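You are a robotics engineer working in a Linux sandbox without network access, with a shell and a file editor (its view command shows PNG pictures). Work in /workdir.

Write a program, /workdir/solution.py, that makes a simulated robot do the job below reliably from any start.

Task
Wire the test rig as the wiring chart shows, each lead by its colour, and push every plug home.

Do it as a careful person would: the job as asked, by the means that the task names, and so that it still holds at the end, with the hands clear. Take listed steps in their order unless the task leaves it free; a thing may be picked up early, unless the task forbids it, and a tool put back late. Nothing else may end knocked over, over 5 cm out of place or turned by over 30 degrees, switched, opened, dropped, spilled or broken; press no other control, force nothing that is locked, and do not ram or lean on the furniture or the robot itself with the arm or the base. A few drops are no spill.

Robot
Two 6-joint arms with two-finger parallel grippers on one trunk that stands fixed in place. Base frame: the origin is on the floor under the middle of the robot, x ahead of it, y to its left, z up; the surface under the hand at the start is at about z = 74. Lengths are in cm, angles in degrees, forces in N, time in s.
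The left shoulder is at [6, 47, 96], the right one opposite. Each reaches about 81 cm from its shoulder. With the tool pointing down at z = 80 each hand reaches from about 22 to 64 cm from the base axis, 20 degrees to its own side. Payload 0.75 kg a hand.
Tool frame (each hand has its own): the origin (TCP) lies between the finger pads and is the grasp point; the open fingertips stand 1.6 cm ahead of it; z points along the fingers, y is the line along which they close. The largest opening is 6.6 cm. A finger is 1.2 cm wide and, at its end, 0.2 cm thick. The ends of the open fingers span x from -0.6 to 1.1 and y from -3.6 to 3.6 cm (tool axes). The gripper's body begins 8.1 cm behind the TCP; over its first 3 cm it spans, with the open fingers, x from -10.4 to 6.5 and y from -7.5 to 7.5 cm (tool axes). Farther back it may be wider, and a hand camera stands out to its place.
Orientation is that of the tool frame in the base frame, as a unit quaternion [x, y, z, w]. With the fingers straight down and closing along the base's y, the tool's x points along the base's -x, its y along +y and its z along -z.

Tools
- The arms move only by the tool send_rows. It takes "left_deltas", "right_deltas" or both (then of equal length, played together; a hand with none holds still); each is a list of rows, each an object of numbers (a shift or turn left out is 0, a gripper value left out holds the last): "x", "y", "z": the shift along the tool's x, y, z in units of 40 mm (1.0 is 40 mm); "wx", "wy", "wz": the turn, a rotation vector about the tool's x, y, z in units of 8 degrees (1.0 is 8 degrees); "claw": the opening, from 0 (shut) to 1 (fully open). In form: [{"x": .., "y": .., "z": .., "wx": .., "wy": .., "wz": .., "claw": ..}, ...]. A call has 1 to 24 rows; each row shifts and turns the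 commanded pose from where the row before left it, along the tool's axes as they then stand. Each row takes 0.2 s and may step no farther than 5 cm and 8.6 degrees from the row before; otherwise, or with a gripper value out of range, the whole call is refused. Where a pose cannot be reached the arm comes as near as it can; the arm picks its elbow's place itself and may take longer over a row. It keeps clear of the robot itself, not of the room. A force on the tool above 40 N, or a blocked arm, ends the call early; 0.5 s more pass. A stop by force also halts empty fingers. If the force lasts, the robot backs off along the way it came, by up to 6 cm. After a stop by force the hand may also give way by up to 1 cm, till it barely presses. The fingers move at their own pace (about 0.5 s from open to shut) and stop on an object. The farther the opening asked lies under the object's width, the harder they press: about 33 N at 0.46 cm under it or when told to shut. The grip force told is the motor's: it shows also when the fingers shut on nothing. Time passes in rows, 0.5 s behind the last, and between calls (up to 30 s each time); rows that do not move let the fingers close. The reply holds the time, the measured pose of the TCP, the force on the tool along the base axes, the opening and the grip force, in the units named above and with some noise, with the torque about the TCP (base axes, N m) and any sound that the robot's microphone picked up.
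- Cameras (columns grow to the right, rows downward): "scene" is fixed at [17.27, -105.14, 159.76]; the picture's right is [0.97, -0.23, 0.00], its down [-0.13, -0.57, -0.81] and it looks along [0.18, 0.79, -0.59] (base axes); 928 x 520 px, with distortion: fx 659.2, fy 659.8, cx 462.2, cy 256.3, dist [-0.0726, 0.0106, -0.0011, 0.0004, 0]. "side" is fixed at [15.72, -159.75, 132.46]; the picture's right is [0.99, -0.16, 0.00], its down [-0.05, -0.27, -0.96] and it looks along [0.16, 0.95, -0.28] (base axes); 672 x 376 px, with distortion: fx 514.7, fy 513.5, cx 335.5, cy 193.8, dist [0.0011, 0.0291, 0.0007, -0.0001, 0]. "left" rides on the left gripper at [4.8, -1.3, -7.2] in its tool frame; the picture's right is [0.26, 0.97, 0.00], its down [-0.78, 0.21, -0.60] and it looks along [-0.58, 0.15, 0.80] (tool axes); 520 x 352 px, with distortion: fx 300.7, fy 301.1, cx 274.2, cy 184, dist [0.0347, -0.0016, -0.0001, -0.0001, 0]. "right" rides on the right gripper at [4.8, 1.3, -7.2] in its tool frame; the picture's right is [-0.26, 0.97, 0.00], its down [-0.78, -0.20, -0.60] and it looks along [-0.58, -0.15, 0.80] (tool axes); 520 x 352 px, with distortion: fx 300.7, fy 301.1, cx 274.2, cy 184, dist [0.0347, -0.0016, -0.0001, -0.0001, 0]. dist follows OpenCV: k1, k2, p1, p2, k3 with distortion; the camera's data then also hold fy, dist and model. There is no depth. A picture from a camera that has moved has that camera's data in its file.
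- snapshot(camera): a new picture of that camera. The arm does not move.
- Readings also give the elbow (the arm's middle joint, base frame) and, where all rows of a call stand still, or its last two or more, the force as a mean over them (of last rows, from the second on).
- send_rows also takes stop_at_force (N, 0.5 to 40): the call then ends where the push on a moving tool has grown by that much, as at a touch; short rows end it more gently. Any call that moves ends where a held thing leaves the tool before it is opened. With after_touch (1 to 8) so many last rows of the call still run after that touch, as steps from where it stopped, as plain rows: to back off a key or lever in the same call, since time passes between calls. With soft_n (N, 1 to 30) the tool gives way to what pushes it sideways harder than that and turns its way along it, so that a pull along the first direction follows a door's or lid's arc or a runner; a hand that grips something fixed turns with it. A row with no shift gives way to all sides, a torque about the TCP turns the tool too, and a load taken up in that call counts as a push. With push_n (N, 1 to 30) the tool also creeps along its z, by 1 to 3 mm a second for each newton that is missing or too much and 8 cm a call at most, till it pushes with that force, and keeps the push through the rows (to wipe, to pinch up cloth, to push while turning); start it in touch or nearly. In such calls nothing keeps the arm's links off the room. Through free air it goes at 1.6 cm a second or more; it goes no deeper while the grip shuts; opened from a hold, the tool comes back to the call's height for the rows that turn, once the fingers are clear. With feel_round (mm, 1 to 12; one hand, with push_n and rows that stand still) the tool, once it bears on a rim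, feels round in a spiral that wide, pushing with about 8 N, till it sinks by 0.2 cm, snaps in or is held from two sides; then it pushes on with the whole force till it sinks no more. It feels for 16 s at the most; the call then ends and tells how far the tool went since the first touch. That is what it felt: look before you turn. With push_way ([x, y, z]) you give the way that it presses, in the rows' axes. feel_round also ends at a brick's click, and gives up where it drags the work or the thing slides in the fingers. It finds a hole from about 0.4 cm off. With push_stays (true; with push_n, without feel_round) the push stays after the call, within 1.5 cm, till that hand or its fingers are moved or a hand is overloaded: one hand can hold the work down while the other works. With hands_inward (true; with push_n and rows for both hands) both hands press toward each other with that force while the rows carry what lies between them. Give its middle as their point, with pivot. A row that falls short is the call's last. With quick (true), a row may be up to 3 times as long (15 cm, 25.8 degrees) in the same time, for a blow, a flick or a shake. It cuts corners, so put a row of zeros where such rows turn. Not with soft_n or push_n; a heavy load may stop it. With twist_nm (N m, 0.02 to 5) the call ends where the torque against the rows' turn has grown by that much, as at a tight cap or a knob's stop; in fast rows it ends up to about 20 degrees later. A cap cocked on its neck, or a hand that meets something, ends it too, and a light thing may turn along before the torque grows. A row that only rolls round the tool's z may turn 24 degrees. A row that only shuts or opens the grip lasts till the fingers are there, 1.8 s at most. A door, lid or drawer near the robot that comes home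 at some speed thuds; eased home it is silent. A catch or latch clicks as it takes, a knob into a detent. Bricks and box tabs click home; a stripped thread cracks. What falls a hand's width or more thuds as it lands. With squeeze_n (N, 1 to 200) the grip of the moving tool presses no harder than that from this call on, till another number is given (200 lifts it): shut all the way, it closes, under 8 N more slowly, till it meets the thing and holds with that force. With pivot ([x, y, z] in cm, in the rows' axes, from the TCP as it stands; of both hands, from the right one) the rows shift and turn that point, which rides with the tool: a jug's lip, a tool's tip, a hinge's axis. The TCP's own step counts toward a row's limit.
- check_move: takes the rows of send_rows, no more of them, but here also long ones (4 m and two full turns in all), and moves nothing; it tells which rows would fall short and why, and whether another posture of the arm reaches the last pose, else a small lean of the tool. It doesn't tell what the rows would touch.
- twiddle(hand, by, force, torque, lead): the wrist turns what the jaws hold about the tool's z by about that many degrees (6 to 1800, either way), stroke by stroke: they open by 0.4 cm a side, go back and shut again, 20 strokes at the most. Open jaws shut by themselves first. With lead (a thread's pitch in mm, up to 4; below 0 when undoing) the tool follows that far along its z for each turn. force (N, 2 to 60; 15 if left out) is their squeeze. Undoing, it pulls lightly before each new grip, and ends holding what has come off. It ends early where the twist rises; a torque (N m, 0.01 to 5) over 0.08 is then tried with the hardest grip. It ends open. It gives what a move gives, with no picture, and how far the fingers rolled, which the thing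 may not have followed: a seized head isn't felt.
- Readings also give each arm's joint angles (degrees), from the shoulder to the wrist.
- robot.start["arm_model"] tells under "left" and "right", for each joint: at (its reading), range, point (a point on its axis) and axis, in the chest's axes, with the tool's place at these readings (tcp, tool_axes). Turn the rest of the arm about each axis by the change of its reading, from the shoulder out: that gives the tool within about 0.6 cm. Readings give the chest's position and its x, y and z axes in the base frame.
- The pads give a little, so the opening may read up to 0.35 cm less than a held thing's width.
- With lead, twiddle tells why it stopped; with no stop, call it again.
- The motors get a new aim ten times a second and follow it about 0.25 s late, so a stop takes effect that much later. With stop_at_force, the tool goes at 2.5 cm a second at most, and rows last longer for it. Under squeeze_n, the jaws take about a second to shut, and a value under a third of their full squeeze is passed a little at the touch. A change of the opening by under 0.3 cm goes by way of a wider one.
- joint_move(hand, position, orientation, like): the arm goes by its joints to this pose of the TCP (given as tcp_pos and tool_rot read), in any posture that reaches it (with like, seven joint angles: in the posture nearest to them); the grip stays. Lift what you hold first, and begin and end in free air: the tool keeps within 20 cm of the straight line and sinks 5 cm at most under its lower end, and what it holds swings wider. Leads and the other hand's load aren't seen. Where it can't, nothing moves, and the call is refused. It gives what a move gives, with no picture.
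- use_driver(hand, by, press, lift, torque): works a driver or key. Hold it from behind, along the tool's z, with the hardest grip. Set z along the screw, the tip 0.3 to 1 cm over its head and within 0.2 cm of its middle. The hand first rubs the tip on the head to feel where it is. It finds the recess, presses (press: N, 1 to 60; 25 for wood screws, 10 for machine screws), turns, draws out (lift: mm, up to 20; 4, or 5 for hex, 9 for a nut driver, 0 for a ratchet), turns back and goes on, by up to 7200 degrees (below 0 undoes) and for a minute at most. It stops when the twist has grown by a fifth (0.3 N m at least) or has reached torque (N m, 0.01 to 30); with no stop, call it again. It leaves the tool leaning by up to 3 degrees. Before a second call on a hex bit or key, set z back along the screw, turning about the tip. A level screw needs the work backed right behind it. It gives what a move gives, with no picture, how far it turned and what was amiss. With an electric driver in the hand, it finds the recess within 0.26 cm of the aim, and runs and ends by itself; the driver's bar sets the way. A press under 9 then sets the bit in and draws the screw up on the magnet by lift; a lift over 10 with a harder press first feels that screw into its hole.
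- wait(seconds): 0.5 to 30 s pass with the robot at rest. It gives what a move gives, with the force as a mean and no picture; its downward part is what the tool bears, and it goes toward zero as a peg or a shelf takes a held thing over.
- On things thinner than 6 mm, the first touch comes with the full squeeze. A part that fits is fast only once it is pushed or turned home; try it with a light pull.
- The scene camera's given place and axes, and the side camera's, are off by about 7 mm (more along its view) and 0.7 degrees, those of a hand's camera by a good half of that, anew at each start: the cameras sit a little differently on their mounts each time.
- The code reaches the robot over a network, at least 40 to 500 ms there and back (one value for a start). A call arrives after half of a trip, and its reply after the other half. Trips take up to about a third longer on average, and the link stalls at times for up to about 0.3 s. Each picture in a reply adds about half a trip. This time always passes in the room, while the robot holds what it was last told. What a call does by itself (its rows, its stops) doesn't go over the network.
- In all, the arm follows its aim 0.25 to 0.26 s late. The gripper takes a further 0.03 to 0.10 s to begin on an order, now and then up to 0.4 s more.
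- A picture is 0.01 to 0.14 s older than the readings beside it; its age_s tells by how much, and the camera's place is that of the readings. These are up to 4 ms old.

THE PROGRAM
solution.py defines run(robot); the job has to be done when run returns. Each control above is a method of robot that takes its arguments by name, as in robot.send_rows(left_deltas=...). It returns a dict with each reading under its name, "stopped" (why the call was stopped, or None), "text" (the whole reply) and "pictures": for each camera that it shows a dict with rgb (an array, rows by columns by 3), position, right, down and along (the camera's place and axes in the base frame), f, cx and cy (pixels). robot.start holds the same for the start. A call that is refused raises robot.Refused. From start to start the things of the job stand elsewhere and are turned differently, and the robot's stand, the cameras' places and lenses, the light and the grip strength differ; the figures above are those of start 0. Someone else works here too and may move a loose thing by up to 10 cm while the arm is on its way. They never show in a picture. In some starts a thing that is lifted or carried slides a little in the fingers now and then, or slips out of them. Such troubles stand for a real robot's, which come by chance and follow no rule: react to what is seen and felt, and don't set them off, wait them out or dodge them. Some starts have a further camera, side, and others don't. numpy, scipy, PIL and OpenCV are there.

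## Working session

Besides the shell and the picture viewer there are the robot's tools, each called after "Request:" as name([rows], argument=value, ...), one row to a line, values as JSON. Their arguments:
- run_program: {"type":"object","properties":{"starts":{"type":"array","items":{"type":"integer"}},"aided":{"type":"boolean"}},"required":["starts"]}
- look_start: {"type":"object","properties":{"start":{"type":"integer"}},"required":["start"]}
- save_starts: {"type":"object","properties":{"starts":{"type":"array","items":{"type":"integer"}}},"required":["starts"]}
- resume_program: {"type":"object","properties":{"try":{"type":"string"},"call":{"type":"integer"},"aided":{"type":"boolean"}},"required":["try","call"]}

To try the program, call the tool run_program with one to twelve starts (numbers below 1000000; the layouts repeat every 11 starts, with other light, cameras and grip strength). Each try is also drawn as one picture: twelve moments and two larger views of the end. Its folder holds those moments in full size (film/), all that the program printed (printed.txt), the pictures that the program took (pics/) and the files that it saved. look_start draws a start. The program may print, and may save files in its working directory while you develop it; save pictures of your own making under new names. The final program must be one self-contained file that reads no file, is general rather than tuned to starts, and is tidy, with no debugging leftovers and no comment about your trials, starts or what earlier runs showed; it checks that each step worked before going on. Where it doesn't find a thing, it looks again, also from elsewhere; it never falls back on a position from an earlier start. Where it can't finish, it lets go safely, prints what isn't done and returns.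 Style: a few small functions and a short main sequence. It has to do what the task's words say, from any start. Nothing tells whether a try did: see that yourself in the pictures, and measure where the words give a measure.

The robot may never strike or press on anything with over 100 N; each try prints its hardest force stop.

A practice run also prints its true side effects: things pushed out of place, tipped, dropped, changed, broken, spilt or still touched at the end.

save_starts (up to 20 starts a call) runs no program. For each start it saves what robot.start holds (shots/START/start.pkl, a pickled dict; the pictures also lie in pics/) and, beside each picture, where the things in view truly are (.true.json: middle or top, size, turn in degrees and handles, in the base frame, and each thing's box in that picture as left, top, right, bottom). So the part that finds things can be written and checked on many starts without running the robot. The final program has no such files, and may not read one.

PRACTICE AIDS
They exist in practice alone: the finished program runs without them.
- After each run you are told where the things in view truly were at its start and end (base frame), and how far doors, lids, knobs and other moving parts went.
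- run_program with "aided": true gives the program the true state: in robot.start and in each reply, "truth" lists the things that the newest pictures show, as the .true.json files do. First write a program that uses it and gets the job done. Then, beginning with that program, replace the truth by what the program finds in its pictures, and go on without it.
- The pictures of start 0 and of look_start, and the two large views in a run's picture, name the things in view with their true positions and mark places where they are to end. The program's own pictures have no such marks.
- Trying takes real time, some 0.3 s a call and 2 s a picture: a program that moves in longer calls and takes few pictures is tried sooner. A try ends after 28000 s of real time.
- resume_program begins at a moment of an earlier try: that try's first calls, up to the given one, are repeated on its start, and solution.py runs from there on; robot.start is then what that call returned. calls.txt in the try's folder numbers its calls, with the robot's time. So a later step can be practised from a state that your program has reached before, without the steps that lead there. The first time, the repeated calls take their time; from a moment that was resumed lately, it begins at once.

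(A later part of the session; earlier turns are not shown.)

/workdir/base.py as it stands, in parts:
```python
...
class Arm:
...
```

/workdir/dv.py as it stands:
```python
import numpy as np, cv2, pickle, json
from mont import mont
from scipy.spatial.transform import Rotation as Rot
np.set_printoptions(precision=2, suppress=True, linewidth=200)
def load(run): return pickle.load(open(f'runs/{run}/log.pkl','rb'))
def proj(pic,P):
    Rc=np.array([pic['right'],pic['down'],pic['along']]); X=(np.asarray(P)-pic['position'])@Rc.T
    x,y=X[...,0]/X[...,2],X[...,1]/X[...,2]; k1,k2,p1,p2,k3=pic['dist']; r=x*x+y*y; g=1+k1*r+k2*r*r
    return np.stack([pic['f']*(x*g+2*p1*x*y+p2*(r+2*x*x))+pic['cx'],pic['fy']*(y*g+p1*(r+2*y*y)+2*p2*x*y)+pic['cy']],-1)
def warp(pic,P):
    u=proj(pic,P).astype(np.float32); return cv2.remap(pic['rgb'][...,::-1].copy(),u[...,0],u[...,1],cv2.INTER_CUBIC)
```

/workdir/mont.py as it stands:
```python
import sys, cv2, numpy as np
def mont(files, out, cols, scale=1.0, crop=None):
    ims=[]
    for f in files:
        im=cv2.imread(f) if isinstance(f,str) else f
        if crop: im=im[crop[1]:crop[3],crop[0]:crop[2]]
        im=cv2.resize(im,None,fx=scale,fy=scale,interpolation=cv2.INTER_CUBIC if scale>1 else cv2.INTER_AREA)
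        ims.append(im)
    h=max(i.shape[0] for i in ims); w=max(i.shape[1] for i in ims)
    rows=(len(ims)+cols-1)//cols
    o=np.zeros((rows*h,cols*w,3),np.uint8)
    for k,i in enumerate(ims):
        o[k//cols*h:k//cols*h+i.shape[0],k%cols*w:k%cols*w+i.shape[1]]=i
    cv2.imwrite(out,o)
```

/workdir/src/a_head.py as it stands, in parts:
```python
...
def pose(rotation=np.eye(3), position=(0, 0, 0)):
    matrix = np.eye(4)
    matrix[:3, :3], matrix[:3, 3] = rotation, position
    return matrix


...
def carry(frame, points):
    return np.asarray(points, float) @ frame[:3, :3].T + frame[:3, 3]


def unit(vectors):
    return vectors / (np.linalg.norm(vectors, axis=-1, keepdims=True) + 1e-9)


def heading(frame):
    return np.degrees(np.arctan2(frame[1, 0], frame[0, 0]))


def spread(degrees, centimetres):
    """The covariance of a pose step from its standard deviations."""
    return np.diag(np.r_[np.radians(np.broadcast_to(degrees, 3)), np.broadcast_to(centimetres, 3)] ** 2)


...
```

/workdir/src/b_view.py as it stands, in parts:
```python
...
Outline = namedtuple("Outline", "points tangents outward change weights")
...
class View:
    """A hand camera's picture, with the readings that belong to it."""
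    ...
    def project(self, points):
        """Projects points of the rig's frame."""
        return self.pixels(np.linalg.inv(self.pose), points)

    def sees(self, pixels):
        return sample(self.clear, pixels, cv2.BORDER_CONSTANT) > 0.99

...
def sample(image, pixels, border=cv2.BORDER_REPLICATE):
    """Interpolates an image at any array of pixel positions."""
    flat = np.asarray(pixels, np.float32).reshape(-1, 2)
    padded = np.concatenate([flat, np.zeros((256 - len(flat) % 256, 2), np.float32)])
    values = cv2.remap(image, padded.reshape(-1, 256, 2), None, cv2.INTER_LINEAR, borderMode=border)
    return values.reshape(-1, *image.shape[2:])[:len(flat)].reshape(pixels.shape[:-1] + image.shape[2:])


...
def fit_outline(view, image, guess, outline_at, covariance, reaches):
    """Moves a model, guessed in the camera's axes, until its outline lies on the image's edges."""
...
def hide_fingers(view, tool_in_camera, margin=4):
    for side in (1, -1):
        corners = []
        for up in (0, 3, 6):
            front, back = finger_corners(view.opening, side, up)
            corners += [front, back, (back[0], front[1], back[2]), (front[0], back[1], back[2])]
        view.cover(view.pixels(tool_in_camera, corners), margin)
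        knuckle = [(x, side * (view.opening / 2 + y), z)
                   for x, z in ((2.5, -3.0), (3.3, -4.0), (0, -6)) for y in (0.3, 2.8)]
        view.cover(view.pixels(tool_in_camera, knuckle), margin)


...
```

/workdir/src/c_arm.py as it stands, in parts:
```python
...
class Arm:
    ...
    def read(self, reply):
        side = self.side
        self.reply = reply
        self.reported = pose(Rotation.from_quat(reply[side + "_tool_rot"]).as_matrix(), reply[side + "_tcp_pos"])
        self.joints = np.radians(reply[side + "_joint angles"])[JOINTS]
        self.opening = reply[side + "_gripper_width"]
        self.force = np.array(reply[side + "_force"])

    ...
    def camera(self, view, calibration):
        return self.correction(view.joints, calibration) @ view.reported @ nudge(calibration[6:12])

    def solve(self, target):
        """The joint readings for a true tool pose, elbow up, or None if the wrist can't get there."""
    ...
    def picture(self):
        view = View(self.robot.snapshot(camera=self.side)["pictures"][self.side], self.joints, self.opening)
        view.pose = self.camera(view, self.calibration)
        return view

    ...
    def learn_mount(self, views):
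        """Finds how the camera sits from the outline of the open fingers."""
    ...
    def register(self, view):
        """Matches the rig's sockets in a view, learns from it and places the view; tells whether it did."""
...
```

View /workdir/v/a.png

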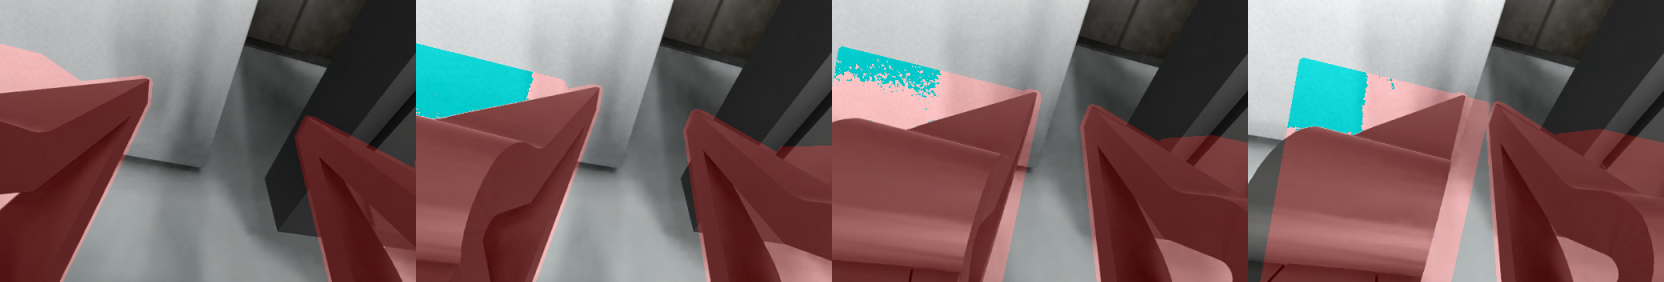

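```bash
cd /workdir; python3 - <<'E'
s=open('src/b_view.py').read()
s=s.replace("for x, z in ((2.5, -3.0), (3.3, -4.0), (0, -6)) for y in (0.3, 2.8)]","for x, z in ((2.1, -3.8), (2.7, -4.7), (0, -6)) for y in (0.55, 3.1)]")
open('src/b_view.py','w').write(s)
E
cat > src/b2_plugs.py <<'E'

# ---------------------------------------------------------------- the plugs

Plug = namedtuple("Plug", "colour kind pose quality view")


def table_points(view, height=0.0):
    """Where each pixel's ray meets a level plane, roughly; rays that miss it give far points."""
    rows, columns = np.indices(view.clear.shape)
    lens = view.picture
    rays = np.dstack([(columns - lens["cx"]) / lens["f"], (rows - lens["cy"]) / lens["f"], np.ones(rows.shape)])
    rays = rays @ view.pose[:3, :3].T
    return view.pose[:3, 3] + rays * (height - view.pose[2, 3]) / np.minimum(rays[..., 2:], -1e-3)


def colour_maps(view):
    """For each lead's colour, how much each pixel looks like it (0 to 1)."""
    floor = table_points(view)
    rgb, grey = view.rgb, view.rgb.mean(2)
    plain = (floor[..., 0] < -0.5) & (floor[..., 0] > -32) & (view.clear > 0)
    plain &= (np.ptp(rgb, axis=2) < 0.3 * grey) & (grey > 60)
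    table = np.median(rgb[plain], axis=0) if plain.sum() > 500 else np.full(3, 150.0)
    balanced = (rgb / table).astype(np.float32)
    hue = cv2.cvtColor(balanced, cv2.COLOR_RGB2HSV)[..., 0]
    vivid = np.ptp(balanced, axis=2) / (balanced.max(2) + 0.15)
    maps = {}
    for colour, centre in HUES.items():
        off = abs((hue - centre + 180) % 360 - 180)
        width = 13 if centre < 90 else 26
        maps[colour] = np.clip(vivid / 0.5, 0, 1) * np.clip((width - off) / 5 + 0.5, 0, 1)
    small = cv2.resize(np.where(plain, grey, table.mean()).astype(np.uint8), None, fx=0.25, fy=0.25)
    around = cv2.resize(cv2.medianBlur(small, 25), grey.shape[::-1]).astype(np.float32)
    bright = np.clip((grey - around) / np.minimum(0.3 * around, 0.8 * (256 - around)), 0, 1)
    maps["white"] = bright * np.clip((0.25 - vivid) / 0.08, 0, 1)
    return {colour: values.astype(np.float32) for colour, values in maps.items()}


def body_corners(kind, inset=0.0):
    make = MAKES[kind]
    half = np.array([BODY, make.width, make.height]) / 2 - inset
    return half * (np.indices((2, 2, 2)).reshape(3, 8).T * 2 - 1)


def plug_outline(frame, kind):
    """The silhouette of a plug's rounded body and its strain relief, for a pose in the camera's axes."""
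    eye = np.linalg.inv(frame)[:3, 3]
    corners = body_corners(kind, ROUNDING)
    in_camera = carry(frame, corners)
    flat = (in_camera[:, :2] / in_camera[:, 2:]).astype(np.float32)
    hull = corners[cv2.convexHull(flat * 100, returnPoints=False)[:, 0]]
    rows = []
    for start, end in zip(hull, np.roll(hull, -1, 0)):
        out = unit(np.cross(end - start, start - eye))
        out *= np.sign(out @ start)
        count = int(np.linalg.norm(end - start) / 0.2) + 1
        rows += [(point + ROUNDING * out, end - start, out) for point in np.linspace(start, end, count)]
    rows = [row for row in rows if not behind_relief(row[0], eye)]
    out = unit(np.cross((1, 0, 0), eye))
    for back in np.linspace(0.45, 0.9, 3) * RELIEF:
        centre = np.array([-BODY / 2 - back, 0, 0])
        on_body = (abs(centre + (centre - eye) * back / max(centre[0] - eye[0], 1e-3)) < corners.max(0) + 0.3).all()
        if eye[0] < -BODY and not on_body:
            rows += [(centre + way * out * (0.41 - 0.12 * back), (1, 0, 0), way * out) for way in (1, -1)]
    return Outline(*np.array(rows, float).transpose(1, 0, 2), -np.ones((len(rows), 1)), np.ones(len(rows)))


def behind_relief(point, eye):
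    tail = np.c_[-BODY / 2 - np.linspace(0.2, 2.0, 8), np.zeros((8, 2))]
    return np.linalg.norm(np.cross(tail - eye, unit(point - eye)), axis=1).min() < 0.5


def plug_probes(kind):
    """Points that show a lying plug's colour (on its body, on its tail) and points around it that don't."""
    make = MAKES[kind]
    side, top = make.width / 2, make.height / 2
    body = [(x, y, top) for x in np.linspace(-1.25, 1.25, 6) for y in np.linspace(-1, 1, 3) * (side - 0.25)]
    tail = [(-BODY / 2 - back, 0, 0.1) for back in (0.4, 0.7, 1.0, 1.3)]
    around = [(x, y, 0) for x in np.linspace(-1.5, 1.5, 5) for y in (-side - 0.8, side + 0.8)]
    around += [(x, y, top) for x in (2.0, 2.5) for y in (-0.4, 0, 0.4)]
    return np.array(body), np.array(tail), np.array(around)


def guess_plug(view, likeness, kind, spot):
    """The lying pose near a spot that best explains a colour map, and how well it does."""
    offsets = np.linspace(-1.2, 1.2, 9)
    yaw, x, y = (grid.ravel() for grid in np.meshgrid(np.arange(0, 360, 10), offsets + spot[0], offsets + spot[1]))
    turns = Rotation.from_euler("z", yaw[:, None], degrees=True).as_matrix()
    places = np.c_[x, y, np.full(len(x), MAKES[kind].height / 2)]
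    body, tail, around = (sample(likeness, view.project(probes @ turns.transpose(0, 2, 1) + places[:, None])).mean(1)
                          for probes in plug_probes(kind))
    score = body + 0.35 * tail - around
    return pose(turns[score.argmax()], places[score.argmax()]), score.max()


def fit_plug(view, likeness, kind, guess, covariance, reach):
    """Refines a plug's pose in the camera's axes."""
    return fit_outline(view, 100 * likeness, guess, lambda frame: plug_outline(frame, kind), covariance,
                       (reach, reach * 0.6, 3, 2))


def find_plugs(view, colour, kind):
    """The plugs of one colour that lie on the table in this view."""
    likeness = view.maps[colour]
    cell = 0.125
    x, y = np.meshgrid(np.arange(-40, 1, cell), np.arange(-56, 60, cell), indexing="ij")
    grid = np.dstack([x, y, np.full(x.shape, 0.9)])
    pixels = view.project(grid)
    near = np.linalg.norm(grid - view.pose[:3, 3], axis=2) < 45
    mask = near & (x < 0.3) & (sample(likeness * view.clear, pixels, cv2.BORDER_CONSTANT) > 0.5)
    mask = cv2.morphologyEx(mask.astype(np.uint8), cv2.MORPH_CLOSE, np.ones((3, 3), np.uint8))
    thick = cv2.distanceTransform(mask, cv2.DIST_L2, 5) * cell > 0.42
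    _, _, stats, middles = cv2.connectedComponentsWithStats(thick.astype(np.uint8))
    plugs = []
    for index in np.argsort(-stats[1:, 4])[:6] + 1:
        column, row = middles[index].round().astype(int)
        guess, score = guess_plug(view, likeness, kind, grid[row, column])
        if score < 0.55 or guess[0, 3] > -1.2:
            continue
        distance = np.linalg.norm(guess[:3, 3] - view.pose[:3, 3])
        fit = fit_plug(view, likeness, kind, np.linalg.solve(view.pose, guess),
                       spread((2, 2, 10), (0.5, 0.5, 0.05)), max(4, 130 / distance))
        found = view.pose @ fit.pose
        whole = view.sees(view.project(carry(found, body_corners(kind)))).mean()
        quality = fit.share * whole * min(score, 1)
        if quality > 0.3 and all(np.linalg.norm(found[:3, 3] - other.pose[:3, 3]) > 1.1 for other in plugs):
            plugs.append(Plug(colour, kind, found, quality, view))
    return plugs

E
cat > t_plug.py <<'E'
import sys,time,json
exec(''.join(open(f'src/{f}.py').read() for f in ('a_head','b_view','b2_plugs','c_arm')))
from dv import load,mont
np.set_printoptions(precision=2,suppress=True,linewidth=200)
KIND=dict(red='dc',orange='dc',yellow='jack',green='net',blue='net',purple='usb',white='usb')
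class Fake: pass
def drawplug(im,v,pl,sc=1):
    fr=np.linalg.solve(v.pose,pl.pose)
    for u in v.pixels(fr,plug_outline(fr,pl.kind).points): cv2.circle(im,tuple(((u+.5)*sc*16-8).round().astype(int)),12,(0,0,0) if pl.colour=='green' else (0,255,0),-1,cv2.LINE_AA,4)
    cv2.line(im,*[tuple((u*sc).round().astype(int)) for u in v.pixels(fr,[(0,0,0),(3,0,0)])],(255,0,255),1)
if __name__=='__main__':
  ims=[]
  for s in (0,1,2,7,9):
    L=load(f'004_start{s}'); rb=Fake(); rb.start=L[0][1]; found={}
    for side in ('left','right'):
        A=Arm(rb,side); rs=[r for t,r in L if t==(side,'rig')]; rs=rs[4:]+rs[:4]; vs=[]
        for r in rs: A.read(r); vs.append(View(r['pictures'][side],A.joints,A.opening))
        A.learn_mount(vs[:4]); good=[A.register(v) for v in vs]
        for k,(v,g) in enumerate(zip(vs,good)):
            if not g: print('unreg',s,side,np.degrees(v.joints),v.picture['age_s']); continue
            v.pose=A.camera(v,A.calibration); v.maps=colour_maps(v); im=cv2.resize(v.picture['rgb'][...,::-1],None,fx=1.2,fy=1.2); n=0
            for c in COLOURS:
                for pl in find_plugs(v,c,KIND[c]):
                    found.setdefault(c,[]).append(np.r_[pl.pose[:3,3],heading(pl.pose),pl.quality]); drawplug(im,v,pl,1.2); n+=1
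            if n>=3 and k%3==0: ims.append(im[::-1,::-1])
    for c,a in found.items():
        a=np.array(a); cl=[]
        for p in a[np.argsort(-a[:,4])]:
            for q in cl:
                if np.linalg.norm(q[0][:2]-p[:2])<1.5: q.append(p); break
            else: cl.append([p])
        print(s,c,' | '.join(f'{len(q)} {np.median(q,0)[[0,1,3,4]]} sd {np.std(q,0)[[0,1,3]]}' for q in cl))
  mont(ims[:9],'v/a.png',3)
E
time python3 t_plug.py
```

```text
0 red 6 [-7.48 41.07  2.13  0.81] sd [0.08 0.04 1.17] | 8 [-7.32 34.87  2.29  0.94] sd [0.06 0.04 1.6 ] | 1 [  -9.37   40.23 -147.9     0.3 ] sd [0. 0. 0.]
0 orange 11 [-7.76 16.23 -9.67  0.95] sd [ 0.12  0.15 52.96] | 8 [-8.8  10.13 -9.94  0.95] sd [0.04 0.06 1.03]
0 purple 11 [ -3.77   4.76 -18.81   0.85] sd [0.08 0.06 3.16] | 13 [ -6.03  -1.   -19.76   0.73] sd [0.06 0.04 2.26] | 1 [  -5.49    4.73 -176.06    0.33] sd [0. 0. 0.]
0 yellow 9 [ -2.7  -15.73 -26.56   1.  ] sd [0.05 0.06 1.3 ] | 13 [ -5.56 -21.15 -27.08   0.93] sd [0.09 0.13 2.03]
0 white 5 [ -9.03  -6.65 -10.57   0.47] sd [0.04 0.1  2.3 ] | 10 [-10.19 -12.73 -11.38   0.4 ] sd [0.08 0.15 2.1 ] | 1 [ -6.6   14.16 170.25   0.44] sd [0. 0. 0.] | 1 [ -11.79   20.51 -106.33    0.35] sd [0. 0. 0.] | 1 [-16.58  27.41 110.93   0.34] sd [0. 0. 0.] | 1 [ -5.9   18.42 125.33   0.33] sd [0. 0. 0.]
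0 blue 3 [-16.81  18.36  23.81   0.72] sd [0.02 0.03 1.48] | 2 [-19.24  24.03  22.84   0.6 ] sd [0.04 0.04 0.05]
0 green 4 [ -6.94 -36.53  -5.12   0.56] sd [0.06 0.04 2.23] | 1 [ -8.3  -41.69 134.91   0.44] sd [0. 0. 0.] | 1 [ -8.43 -35.82 149.75   0.38] sd [0. 0. 0.]
1 orange 8 [-5.39 17.75 -7.84  1.  ] sd [0.08 0.05 1.21] | 12 [-6.32 11.63 -7.74  0.87] sd [0.41 0.12 4.84] | 3 [  -7.21   17.5  -157.48    0.37] sd [  0.1    0.44 149.28] | 1 [  -7.83   11.57 -174.59    0.35] sd [0. 0. 0.] | 1 [-11.12  18.71 -36.     0.31] sd [0. 0. 0.]
1 blue 6 [-13.43  13.12   2.6    0.57] sd [0.05 0.1  1.79] | 6 [-13.88  19.36   2.38   0.56] sd [0.06 0.02 2.4 ]
1 white 9 [-11.37 -14.07 -17.51   0.44] sd [0.05 0.12 1.43] | 14 [ -8.55  -8.43 -19.96   0.46] sd [0.07 0.1  1.48] | 1 [-11.3   21.54 139.53   0.4 ] sd [0. 0. 0.] | 1 [-8.18 16.19 -7.08  0.38] sd [0. 0. 0.] | 1 [-11.82  10.4   96.45   0.34] sd [0. 0. 0.] | 1 [ -8.35   4.87 175.49   0.3 ] sd [0. 0. 0.]
1 purple 10 [-11.29   4.45  17.36   0.64] sd [ 0.32  0.07 43.27] | 14 [-9.35 -1.36 15.91  0.63] sd [0.08 0.03 2.72]
1 red 4 [-10.6   40.48   7.18   0.93] sd [0.05 0.04 1.61] | 7 [-10.02  34.29   5.87   0.93] sd [0.07 0.04 3.05]
1 yellow 8 [-10.56 -27.39  24.09   0.91] sd [0.05 0.03 1.37] | 4 [-13.2  -21.77  25.21   0.93] sd [0.03 0.04 2.43]
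1 green 1 [ -8.34 -37.33  -3.85   0.78] sd [0. 0. 0.] | 1 [ -8.2  -43.58  -1.44   0.48] sd [0. 0. 0.]
unreg 2 right [ 64.4  69.1  19.8 -30.1  85.1  77. ] 0.029
unreg 2 right [ 60.6  52.1  51.6 -27.4  69.7  77.9] 0.032
2 orange 9 [-12.1   17.66   4.3    0.77] sd [0.03 0.06 2.43] | 6 [-11.49  11.48   5.45   0.94] sd [0.42 0.04 1.88]
2 blue 7 [-3.19 26.21 -9.5   0.87] sd [0.08 0.06 2.31] | 6 [ -2.29  32.36 -11.55   0.98] sd [0.05 0.04 1.38]
2 purple 13 [-2.74 -0.6   4.43  0.85] sd [ 0.23  0.06 46.78] | 11 [-3.33  5.57  4.83  0.92] sd [ 0.04  0.04 51.48]
2 white 10 [ -4.85 -13.09   3.18   0.48] sd [0.1  0.11 1.53] | 12 [-5.16 -6.98  2.23  0.45] sd [0.1  0.12 1.64]
2 yellow 9 [ -6.89 -25.23  28.54   0.95] sd [ 0.45  0.24 60.52] | 11 [ -9.67 -19.73  29.96   0.95] sd [0.04 0.08 1.34] | 2 [-11.44 -19.82  -1.08   0.43] sd [  0.05   0.   178.38] | 2 [ -12.68  -26.82 -158.19    0.33] sd [0.18 0.13 0.45] | 1 [ -13.24  -20.15 -160.93    0.34] sd [0. 0. 0.]
2 red 3 [-5.43 43.69  9.09  0.98] sd [0.05 0.05 1.19] | 6 [-6.84 38.31 10.36  0.95] sd [0.05 0.05 1.62]
2 green 4 [-13.35 -32.56  -8.37   0.44] sd [ 0.25  0.36 39.14] | 2 [-14.97 -41.26 -14.18   0.55] sd [0.01 0.03 1.  ]
7 orange 6 [-9.96 10.69 29.68  0.89] sd [ 0.04  0.11 66.78] | 4 [-12.05  16.15  30.2    0.72] sd [0.02 0.09 1.6 ]
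7 blue 7 [-4.04 29.37  7.76  0.85] sd [0.09 0.08 2.52] | 6 [-3.52 23.22  4.59  0.82] sd [ 0.07  0.07 66.71]
7 purple 11 [-3.17 -1.72 -2.27  0.73] sd [0.04 0.04 1.66] | 9 [-3.21  4.25  2.92  0.71] sd [0.43 0.07 2.76] | 1 [ -4.8    4.94 154.78   0.32] sd [0. 0. 0.]
7 yellow 15 [ -5.86 -19.8  -27.34   0.85] sd [0.07 0.08 2.33] | 6 [ -9.37 -25.16 -19.2    0.71] sd [0.04 0.16 8.72]
7 white 5 [-10.53 -14.15  17.65   0.45] sd [0.05 0.09 1.35] | 1 [-12.22  -8.25  17.61   0.43] sd [0. 0. 0.] | 1 [ -1.96  33.28 120.76   0.4 ] sd [0. 0. 0.] | 1 [-4.67 10.26 -7.06  0.35] sd [0. 0. 0.]
7 red 3 [ -2.4   41.42 -16.5    0.98] sd [0.03 0.05 1.33] | 3 [ -4.42  35.6  -17.59   0.92] sd [0.02 0.06 1.5 ] | 1 [  -6.26   35.44 -171.82    0.34] sd [0. 0. 0.]
7 green 6 [ -3.15 -36.99   7.15   0.63] sd [ 0.49  0.16 57.26] | 2 [ -3.57 -42.74 161.81   0.34] sd [0.04 0.17 6.05] | 1 [ -1.44 -43.75 100.33   0.34] sd [0. 0. 0.]
unreg 9 right [ 61.4  67.1  13.3 -14.4  93.9  65.5] 0.111
9 red 5 [-11.19  38.78  26.29   0.91] sd [0.04 0.04 0.66] | 8 [-8.43 33.2  23.98  0.83] sd [0.06 0.05 1.93]
9 blue 7 [-8.68 25.6  10.32  0.77] sd [0.1  0.04 2.61] | 7 [-7.73 19.49  8.54  0.79] sd [0.04 0.04 2.96]
9 orange 12 [-11.24   1.77  -9.74   0.91] sd [0.32 0.11 2.08] | 10 [-10.16   7.83  -8.63   0.92] sd [0.07 0.12 4.36] | 1 [ -13.04    1.33 -161.43    0.38] sd [0. 0. 0.]
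9 purple 10 [ -2.47   3.47 -13.99   0.95] sd [0.05 0.07 2.28] | 11 [ -4.06  -2.5  -14.33   0.85] sd [ 0.06  0.07 52.23] | 2 [  -4.13    3.4  -171.53    0.35] sd [0.16 0.09 0.81]
9 white 12 [-11.76 -11.54  20.91   0.44] sd [0.06 0.13 1.8 ] | 9 [-13.53  -5.67  20.02   0.39] sd [ 0.17  0.27 27.48]
9 yellow 8 [ -3.05 -22.82 -31.84   0.98] sd [0.08 0.04 1.02] | 10 [ -6.5  -27.95 -35.77   0.8 ] sd [0.22 0.21 2.83]
9 green 3 [-14.79 -31.41  20.52   0.54] sd [0.04 0.03 0.5 ]
real	1m52.725s
user	1m50.559s
sys	0m4.267s
```

View /workdir/v/a.png

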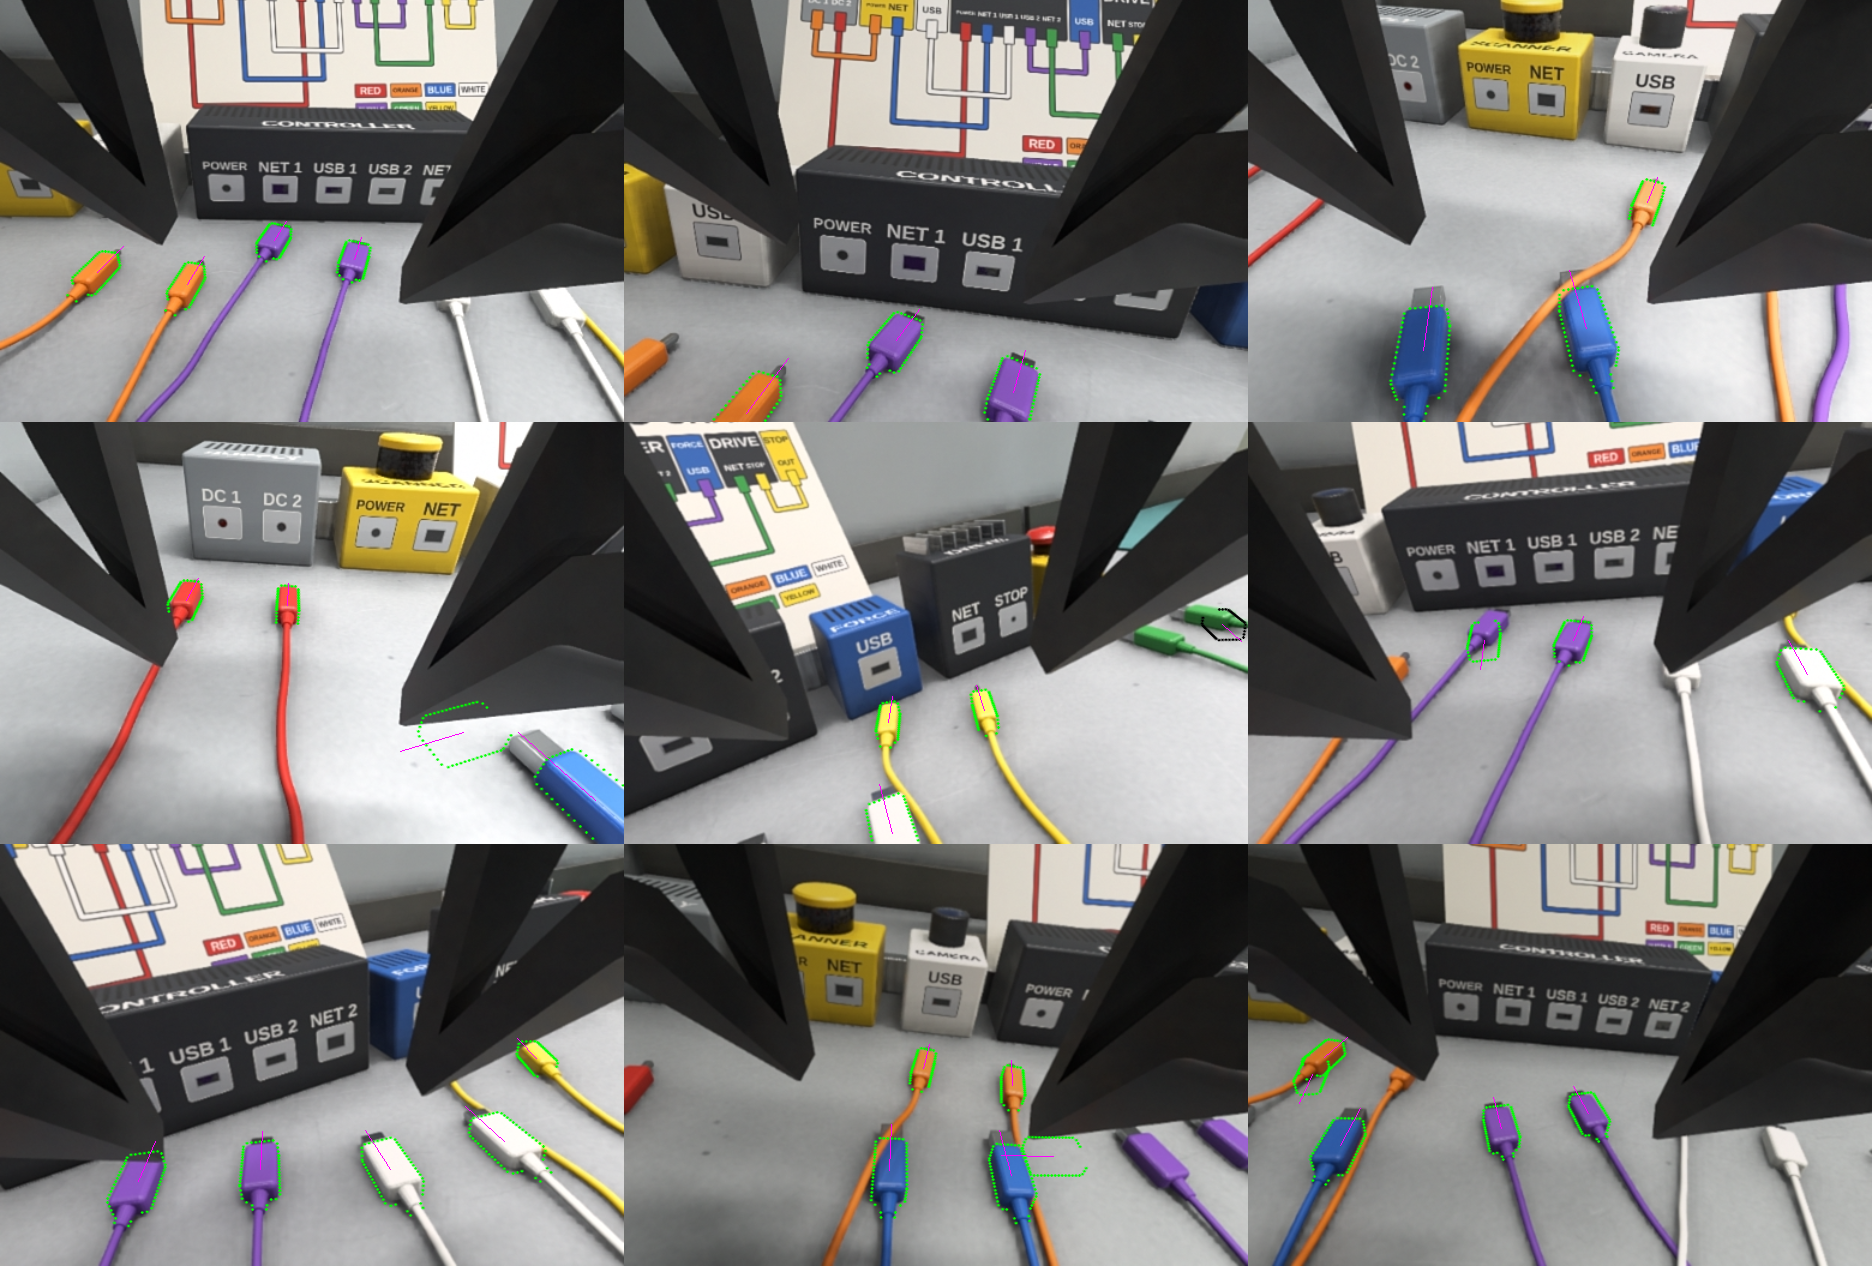

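```bash
cd /workdir && ls && wc -l src/*
```

```text
ba.pkl
ba.py
base.py
cal1.pkl
cal1.py
cal2.py
cal3.py
cal4.pkl
cal4.py
cams7.pkl
dv.py
e1.py
e2.py
e3.py
fing.py
fing2.py
fr.py
mont.py
pics
pl1.py
rigfit.py
runs
shots
solution.py
src
start0
t_plug.py
t_reg.py
v
   98 src/a_head.py
  128 src/b2_plugs.py
  188 src/b_view.py
  232 src/c_arm.py
  646 total
```

```bash
cd /workdir && cat src/a_head.py src/b_view.py
```

```text
"""Wires the test rig as its wiring chart shows.

Each hand calibrates itself against the rig's sockets, so all work is planned in the rig's
frame: the origin is on the table under the controller's middle socket, x points into the
sockets, y to the left and z up. Lengths are in cm. Poses are 4x4 matrices. A plug's frame
sits in the middle of its body, with x towards its nose.
"""
from collections import namedtuple

import cv2
import numpy as np
from scipy.spatial.transform import Rotation

TABLE_Z = 74.0

# The make of the rig: each device's middle, width, height, face colour and kinds of socket.
GREY, YELLOW, WHITE = (115, 118, 120), (205, 165, 20), (205, 203, 198)
BLACK, BLUE, STEEL = (42, 43, 47), (28, 75, 150), (150, 152, 156)
DEVICES = [
    ("SUPPLY", 37.96, 9.47, 7.47, GREY, ("dc", "dc")),
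    ("SCANNER", 26.45, 9.18, 6.25, YELLOW, ("dc", "net")),
    ("CAMERA", 16.70, 5.86, 6.25, WHITE, ("usb",)),
    ("CONTROLLER", 0.0, 23.0, 8.12, BLACK, ("dc", "net", "usb", "usb", "net")),
    ("FORCE", -16.70, 5.85, 6.25, BLUE, ("usb",)),
    ("DRIVE", -26.41, 9.08, 9.27, BLACK, ("net", "jack")),
    ("STOP", -36.32, 6.30, 6.25, YELLOW, ("jack",)),
]
SOCKET_PITCH, SOCKET_Z, PLATE = 4.4, 3.04, (2.85, 2.46)
Socket = namedtuple("Socket", "name kind y")
SOCKETS = [Socket(f"{name} socket {i + 1}", kind, middle + SOCKET_PITCH * ((len(kinds) - 1) / 2 - i))
           for name, middle, _, _, _, kinds in DEVICES for i, kind in enumerate(kinds)]

# The make of the plugs: the body's width and height, the nose's length, the hole's width and height.
Make = namedtuple("Make", "width height nose hole")
MAKES = {
    "dc": Make(1.3, 1.3, 1.0, (0.63, 0.63)),
    "jack": Make(1.2, 1.2, 1.4, (0.42, 0.42)),
    "usb": Make(1.8, 1.2, 1.0, (1.34, 0.57)),
    "net": Make(1.6, 1.4, 1.4, (1.31, 0.91)),
}
BODY, RELIEF, ROUNDING = 3.0, 1.0, 0.2
HUES = {"red": 0, "orange": 25, "yellow": 51, "green": 130, "blue": 215, "purple": 268}
COLOURS = [*HUES, "white"]


# ---------------------------------------------------------------- geometry

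def pose(rotation=np.eye(3), position=(0, 0, 0)):
    matrix = np.eye(4)
    matrix[:3, :3], matrix[:3, 3] = rotation, position
    return matrix


def shift(x=0.0, y=0.0, z=0.0):
    return pose(position=(x, y, z))


def turn(axis, degrees):
    return pose(Rotation.from_euler(axis, degrees, degrees=True).as_matrix())


def nudge(step):
    """The pose for a rotation vector followed by a shift."""
    return pose(cv2.Rodrigues(np.array(step[:3], float))[0], step[3:])


def step_between(start, end):
    """The rotation vector and shift that lead from one pose to another, in the first one's axes."""
    change = np.linalg.solve(start, end)
    return np.r_[Rotation.from_matrix(change[:3, :3]).as_rotvec(), change[:3, 3]]


def carry(frame, points):
    return np.asarray(points, float) @ frame[:3, :3].T + frame[:3, 3]


def unit(vectors):
    return vectors / (np.linalg.norm(vectors, axis=-1, keepdims=True) + 1e-9)


def heading(frame):
    return np.degrees(np.arctan2(frame[1, 0], frame[0, 0]))


def spread(degrees, centimetres):
    """The covariance of a pose step from its standard deviations."""
    return np.diag(np.r_[np.radians(np.broadcast_to(degrees, 3)), np.broadcast_to(centimetres, 3)] ** 2)


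def derivative(function, at, delta=1e-4):
    base = function(at)
    return np.stack([(function(at + delta * axis) - base) / delta for axis in np.eye(len(at))], -1)


def tool_pose(position, yaw=0.0, tilt=0.0):
    """Fingers down, leaning forward by tilt, with the hand's camera behind them."""
    return shift(*position) @ turn("z", yaw) @ turn("y", 180 - tilt)


# ---------------------------------------------------------------- pictures

# Edge points with their tangents, outward directions, expected change of colour and weights.
Outline = namedtuple("Outline", "points tangents outward change weights")
Fit = namedtuple("Fit", "pose step information agreeing share")


class View:
    """A hand camera's picture, with the readings that belong to it."""

    def __init__(self, picture, joints, opening):
        self.picture, self.joints, self.opening = picture, joints, opening
        axes = np.array([picture["right"], picture["down"], picture["along"]]).T
        self.reported = pose(Rotation.from_matrix(axes).as_matrix(), picture["position"])
        self.rgb = cv2.GaussianBlur(picture["rgb"].astype(np.float32), (0, 0), 0.7)
        self.clear = np.ones(self.rgb.shape[:2], np.float32)
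        self.pose = None

    def pixels(self, frame, points):
        """Projects points of a frame that is given in the camera's axes."""
        points = carry(frame, points)
        flat = points[..., :2] / np.maximum(points[..., 2:], 0.5)
        radius = np.minimum((flat ** 2).sum(-1, keepdims=True), 3)
        lens = self.picture
        k1, k2 = lens.get("dist", (0, 0))[:2]
        focal = (lens["f"], lens.get("fy", lens["f"]))
        return flat * (1 + k1 * radius + k2 * radius ** 2) * focal + (lens["cx"], lens["cy"])

    def project(self, points):
        """Projects points of the rig's frame."""
        return self.pixels(np.linalg.inv(self.pose), points)

    def sees(self, pixels):
        return sample(self.clear, pixels, cv2.BORDER_CONSTANT) > 0.99

    def cover(self, pixels, margin):
        """Marks the convex hull of these pixels as hidden."""
        hull = cv2.convexHull(np.clip(pixels, -4000, 4000).round().astype(np.int32))
        cv2.fillConvexPoly(self.clear, hull, 0)
        cv2.polylines(self.clear, [hull], True, 0, 2 * margin)


def sample(image, pixels, border=cv2.BORDER_REPLICATE):
    """Interpolates an image at any array of pixel positions."""
    flat = np.asarray(pixels, np.float32).reshape(-1, 2)
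    padded = np.concatenate([flat, np.zeros((256 - len(flat) % 256, 2), np.float32)])
    values = cv2.remap(image, padded.reshape(-1, 256, 2), None, cv2.INTER_LINEAR, borderMode=border)
    return values.reshape(-1, *image.shape[2:])[:len(flat)].reshape(pixels.shape[:-1] + image.shape[2:])


def edge_normals(view, frame, outline):
    pixels = view.pixels(frame, outline.points)
    along = view.pixels(frame, outline.points + 0.01 * outline.tangents) - pixels
    out = view.pixels(frame, outline.points + 0.01 * outline.outward) - pixels
    normals = unit(np.c_[along[:, 1], -along[:, 0]])
    return pixels, normals * np.sign((normals * out).sum(1, keepdims=True))


def find_edges(image, pixels, normals, change, reach):
    """Looks along each normal for the expected change; gives where it is and how strong."""
    offsets = np.arange(-reach - 1, reach + 1.01, 0.5)
    profiles = sample(image, pixels[:, None] + offsets[:, None] * normals[:, None])
    slopes = np.atleast_3d(profiles[:, 2:] - profiles[:, :-2])
    response = np.einsum("ntc,nc->nt", slopes, change)
    before, here, after = response[:, :-2], response[:, 1:-1], response[:, 2:]
    peaks = here * ((here >= before) & (here > after))
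    best = (peaks * np.exp(-0.5 * (offsets[2:-2] / reach) ** 2)).argmax(1)
    pick = np.arange(len(best)), best
    bend = np.minimum(before - 2 * here + after, -1e-6)
    offset = offsets[2:-2][best] + np.clip(0.25 * (before - after)[pick] / bend[pick], -0.25, 0.25)
    return pixels + offset[:, None] * normals, peaks[pick]


def fit_outline(view, image, guess, outline_at, covariance, reaches):
    """Moves a model, guessed in the camera's axes, until its outline lies on the image's edges."""
    prior, step, information = np.linalg.inv(covariance), np.zeros(6), np.zeros((6, 6))
    for reach in reaches:
        frame = guess @ nudge(step)
        outline = outline_at(frame)
        pixels, normals = edge_normals(view, frame, outline)
        seen = view.sees(pixels)
        found, strength = find_edges(image, pixels, normals, outline.change, reach)
        usable = seen & (strength > 4)

        def misfit(trial):
            return ((view.pixels(guess @ nudge(trial), outline.points) - found) * normals).sum(1)

        slope = derivative(misfit, step)
        for tolerance in (reach, reach / 2, reach / 3, reach / 3):
            residual = misfit(step)
            weight = usable * outline.weights / (1 + (residual / tolerance) ** 2) ** 2
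            information = slope.T @ (slope * weight[:, None])
            step = step - np.linalg.solve(information + prior, slope.T @ (weight * residual) + prior @ step)
    agreeing = int((usable & (abs(residual) < 1.2)).sum())
    return Fit(guess @ nudge(step), step, information, agreeing, agreeing / max(seen.sum(), 1))


# ---------------------------------------------------------------- the fingers

TIP_Z, TIP_FRONT, TIP_BACK = 1.65, -0.153, 0.8


def finger_corners(opening, side, up):
    """A finger's front inner and back outer edge, so far up from its tip."""
    return (np.array([TIP_FRONT - 0.352 * up, side * (opening / 2 + 0.094 * up), TIP_Z - up]),
            np.array([TIP_BACK + 0.204 * up, side * (opening / 2 + 0.276 + 0.422 * up), TIP_Z - up]))


def finger_outline(opening):
    rows = []
    for side in (1, -1):
        front, back = finger_corners(opening, side, 0)
        to_front, to_back = np.array(finger_corners(opening, side, 1)) - (front, back)
        rows += [(front + (x, 0, 0), (1, 0, 0), (0, -side, 0)) for x in np.linspace(0.15, 0.8, 6)]
        rows += [(front + up * to_front, to_front, (-1, 0, 0)) for up in np.linspace(0.3, 3.5, 10)]
        rows += [(back + up * to_back, to_back, (0, 0, 1)) for up in np.linspace(0.2, 2.2, 10)]
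    return Outline(*np.array(rows, float).transpose(1, 0, 2), np.ones((len(rows), 1)), np.full(len(rows), 4.0))


def hide_fingers(view, tool_in_camera, margin=4):
    for side in (1, -1):
        corners = []
        for up in (0, 3, 6):
            front, back = finger_corners(view.opening, side, up)
            corners += [front, back, (back[0], front[1], back[2]), (front[0], back[1], back[2])]
        view.cover(view.pixels(tool_in_camera, corners), margin)
        knuckle = [(x, side * (view.opening / 2 + y), z)
                   for x, z in ((2.1, -3.8), (2.7, -4.7), (0, -6)) for y in (0.55, 3.1)]
        view.cover(view.pixels(tool_in_camera, knuckle), margin)


# ---------------------------------------------------------------- the rig

def rig_outline():
    rows = []

    def add(y, z, dy, dz, change, weight):
        rows.append((0, y, z, 0, -dz, dy, 0, dy, dz, *unit(np.array(change, float)), weight))

    def rectangle(y, size, change, counts):
        for sign in (1, -1):
            for t in np.linspace(-0.35, 0.35, counts[0]):
                add(y + t * size[0], SOCKET_Z + sign * size[1] / 2, 0, sign, change, 2)
            for t in np.linspace(-0.35, 0.35, counts[1]):
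                add(y + sign * size[0] / 2, SOCKET_Z + t * size[1], sign, 0, change, 2)

    for name, middle, width, _, colour, _ in DEVICES:
        for y in np.arange(-width / 2 + 0.7, width / 2 - 0.5, 0.8):
            add(middle + y, 0, 0, -1, np.subtract(STEEL, colour), 0.1)
        for socket in SOCKETS:
            if socket.name.startswith(name):
                hole = MAKES[socket.kind].hole
                rectangle(socket.y, PLATE, np.subtract(colour, STEEL), (6, 6))
                if hole[0] != hole[1]:
                    rectangle(socket.y, hole, (1, 1, 1), (4, 2))
                    continue
                for angle in np.arange(8) * np.pi / 4:
                    dy, dz = np.cos(angle), np.sin(angle)
                    add(socket.y + dy * hole[0] / 2, SOCKET_Z + dz * hole[0] / 2, dy, dz, (1, 1, 1), 2)
    table = np.array(rows)
    return Outline(table[:, :3], table[:, 3:6], table[:, 6:9], table[:, 9:12], table[:, 12])


RIG = rig_outline()


def rig_guesses(view, guess, covariance, count):
    """Poses of the rig, within the covariance, whose outlines match the picture best."""
    smooth = cv2.GaussianBlur(view.rgb, (0, 0), 1.5)
    slopes = np.concatenate([cv2.Sobel(smooth, cv2.CV_32F, *way) / 8 for way in ((1, 0), (0, 1))], 2)
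    slopes *= view.clear[..., None] / (np.linalg.norm(slopes, axis=2, keepdims=True) + 4)
    span, size = 20, np.array(view.clear.shape[::-1])
    slopes = np.pad(slopes[::2, ::2], ((2 * span + 1,) * 2, (2 * span + 1,) * 2, (0, 0)))
    trials = np.random.default_rng(0).multivariate_normal(np.zeros(6), covariance, count)
    scored = []
    for trial in trials:
        frame = guess @ nudge(trial)
        pixels, normals = edge_normals(view, frame, RIG)
        near = ((pixels > -2 * span) & (pixels < size + 2 * span - 2)).all(1)
        wanted = np.c_[RIG.change * normals[:, :1], RIG.change * normals[:, 1:]].astype(np.float32)
        score = np.zeros((2 * span + 1,) * 2, np.float32)
        for (x, y), want in zip((pixels[near] / 2).round().astype(int) + span + 1, wanted[near]):
            score += slopes[y:y + 2 * span + 1, x:x + 2 * span + 1] @ want
        down, right = (np.array(np.unravel_index(score.argmax(), score.shape)) - span) * 2 / view.picture["f"]
        scored.append((score.max(), nudge((-down, right, 0, 0, 0, 0)) @ frame))
    return [frame for _, frame in sorted(scored, key=lambda item: -item[0])[:6]]
```

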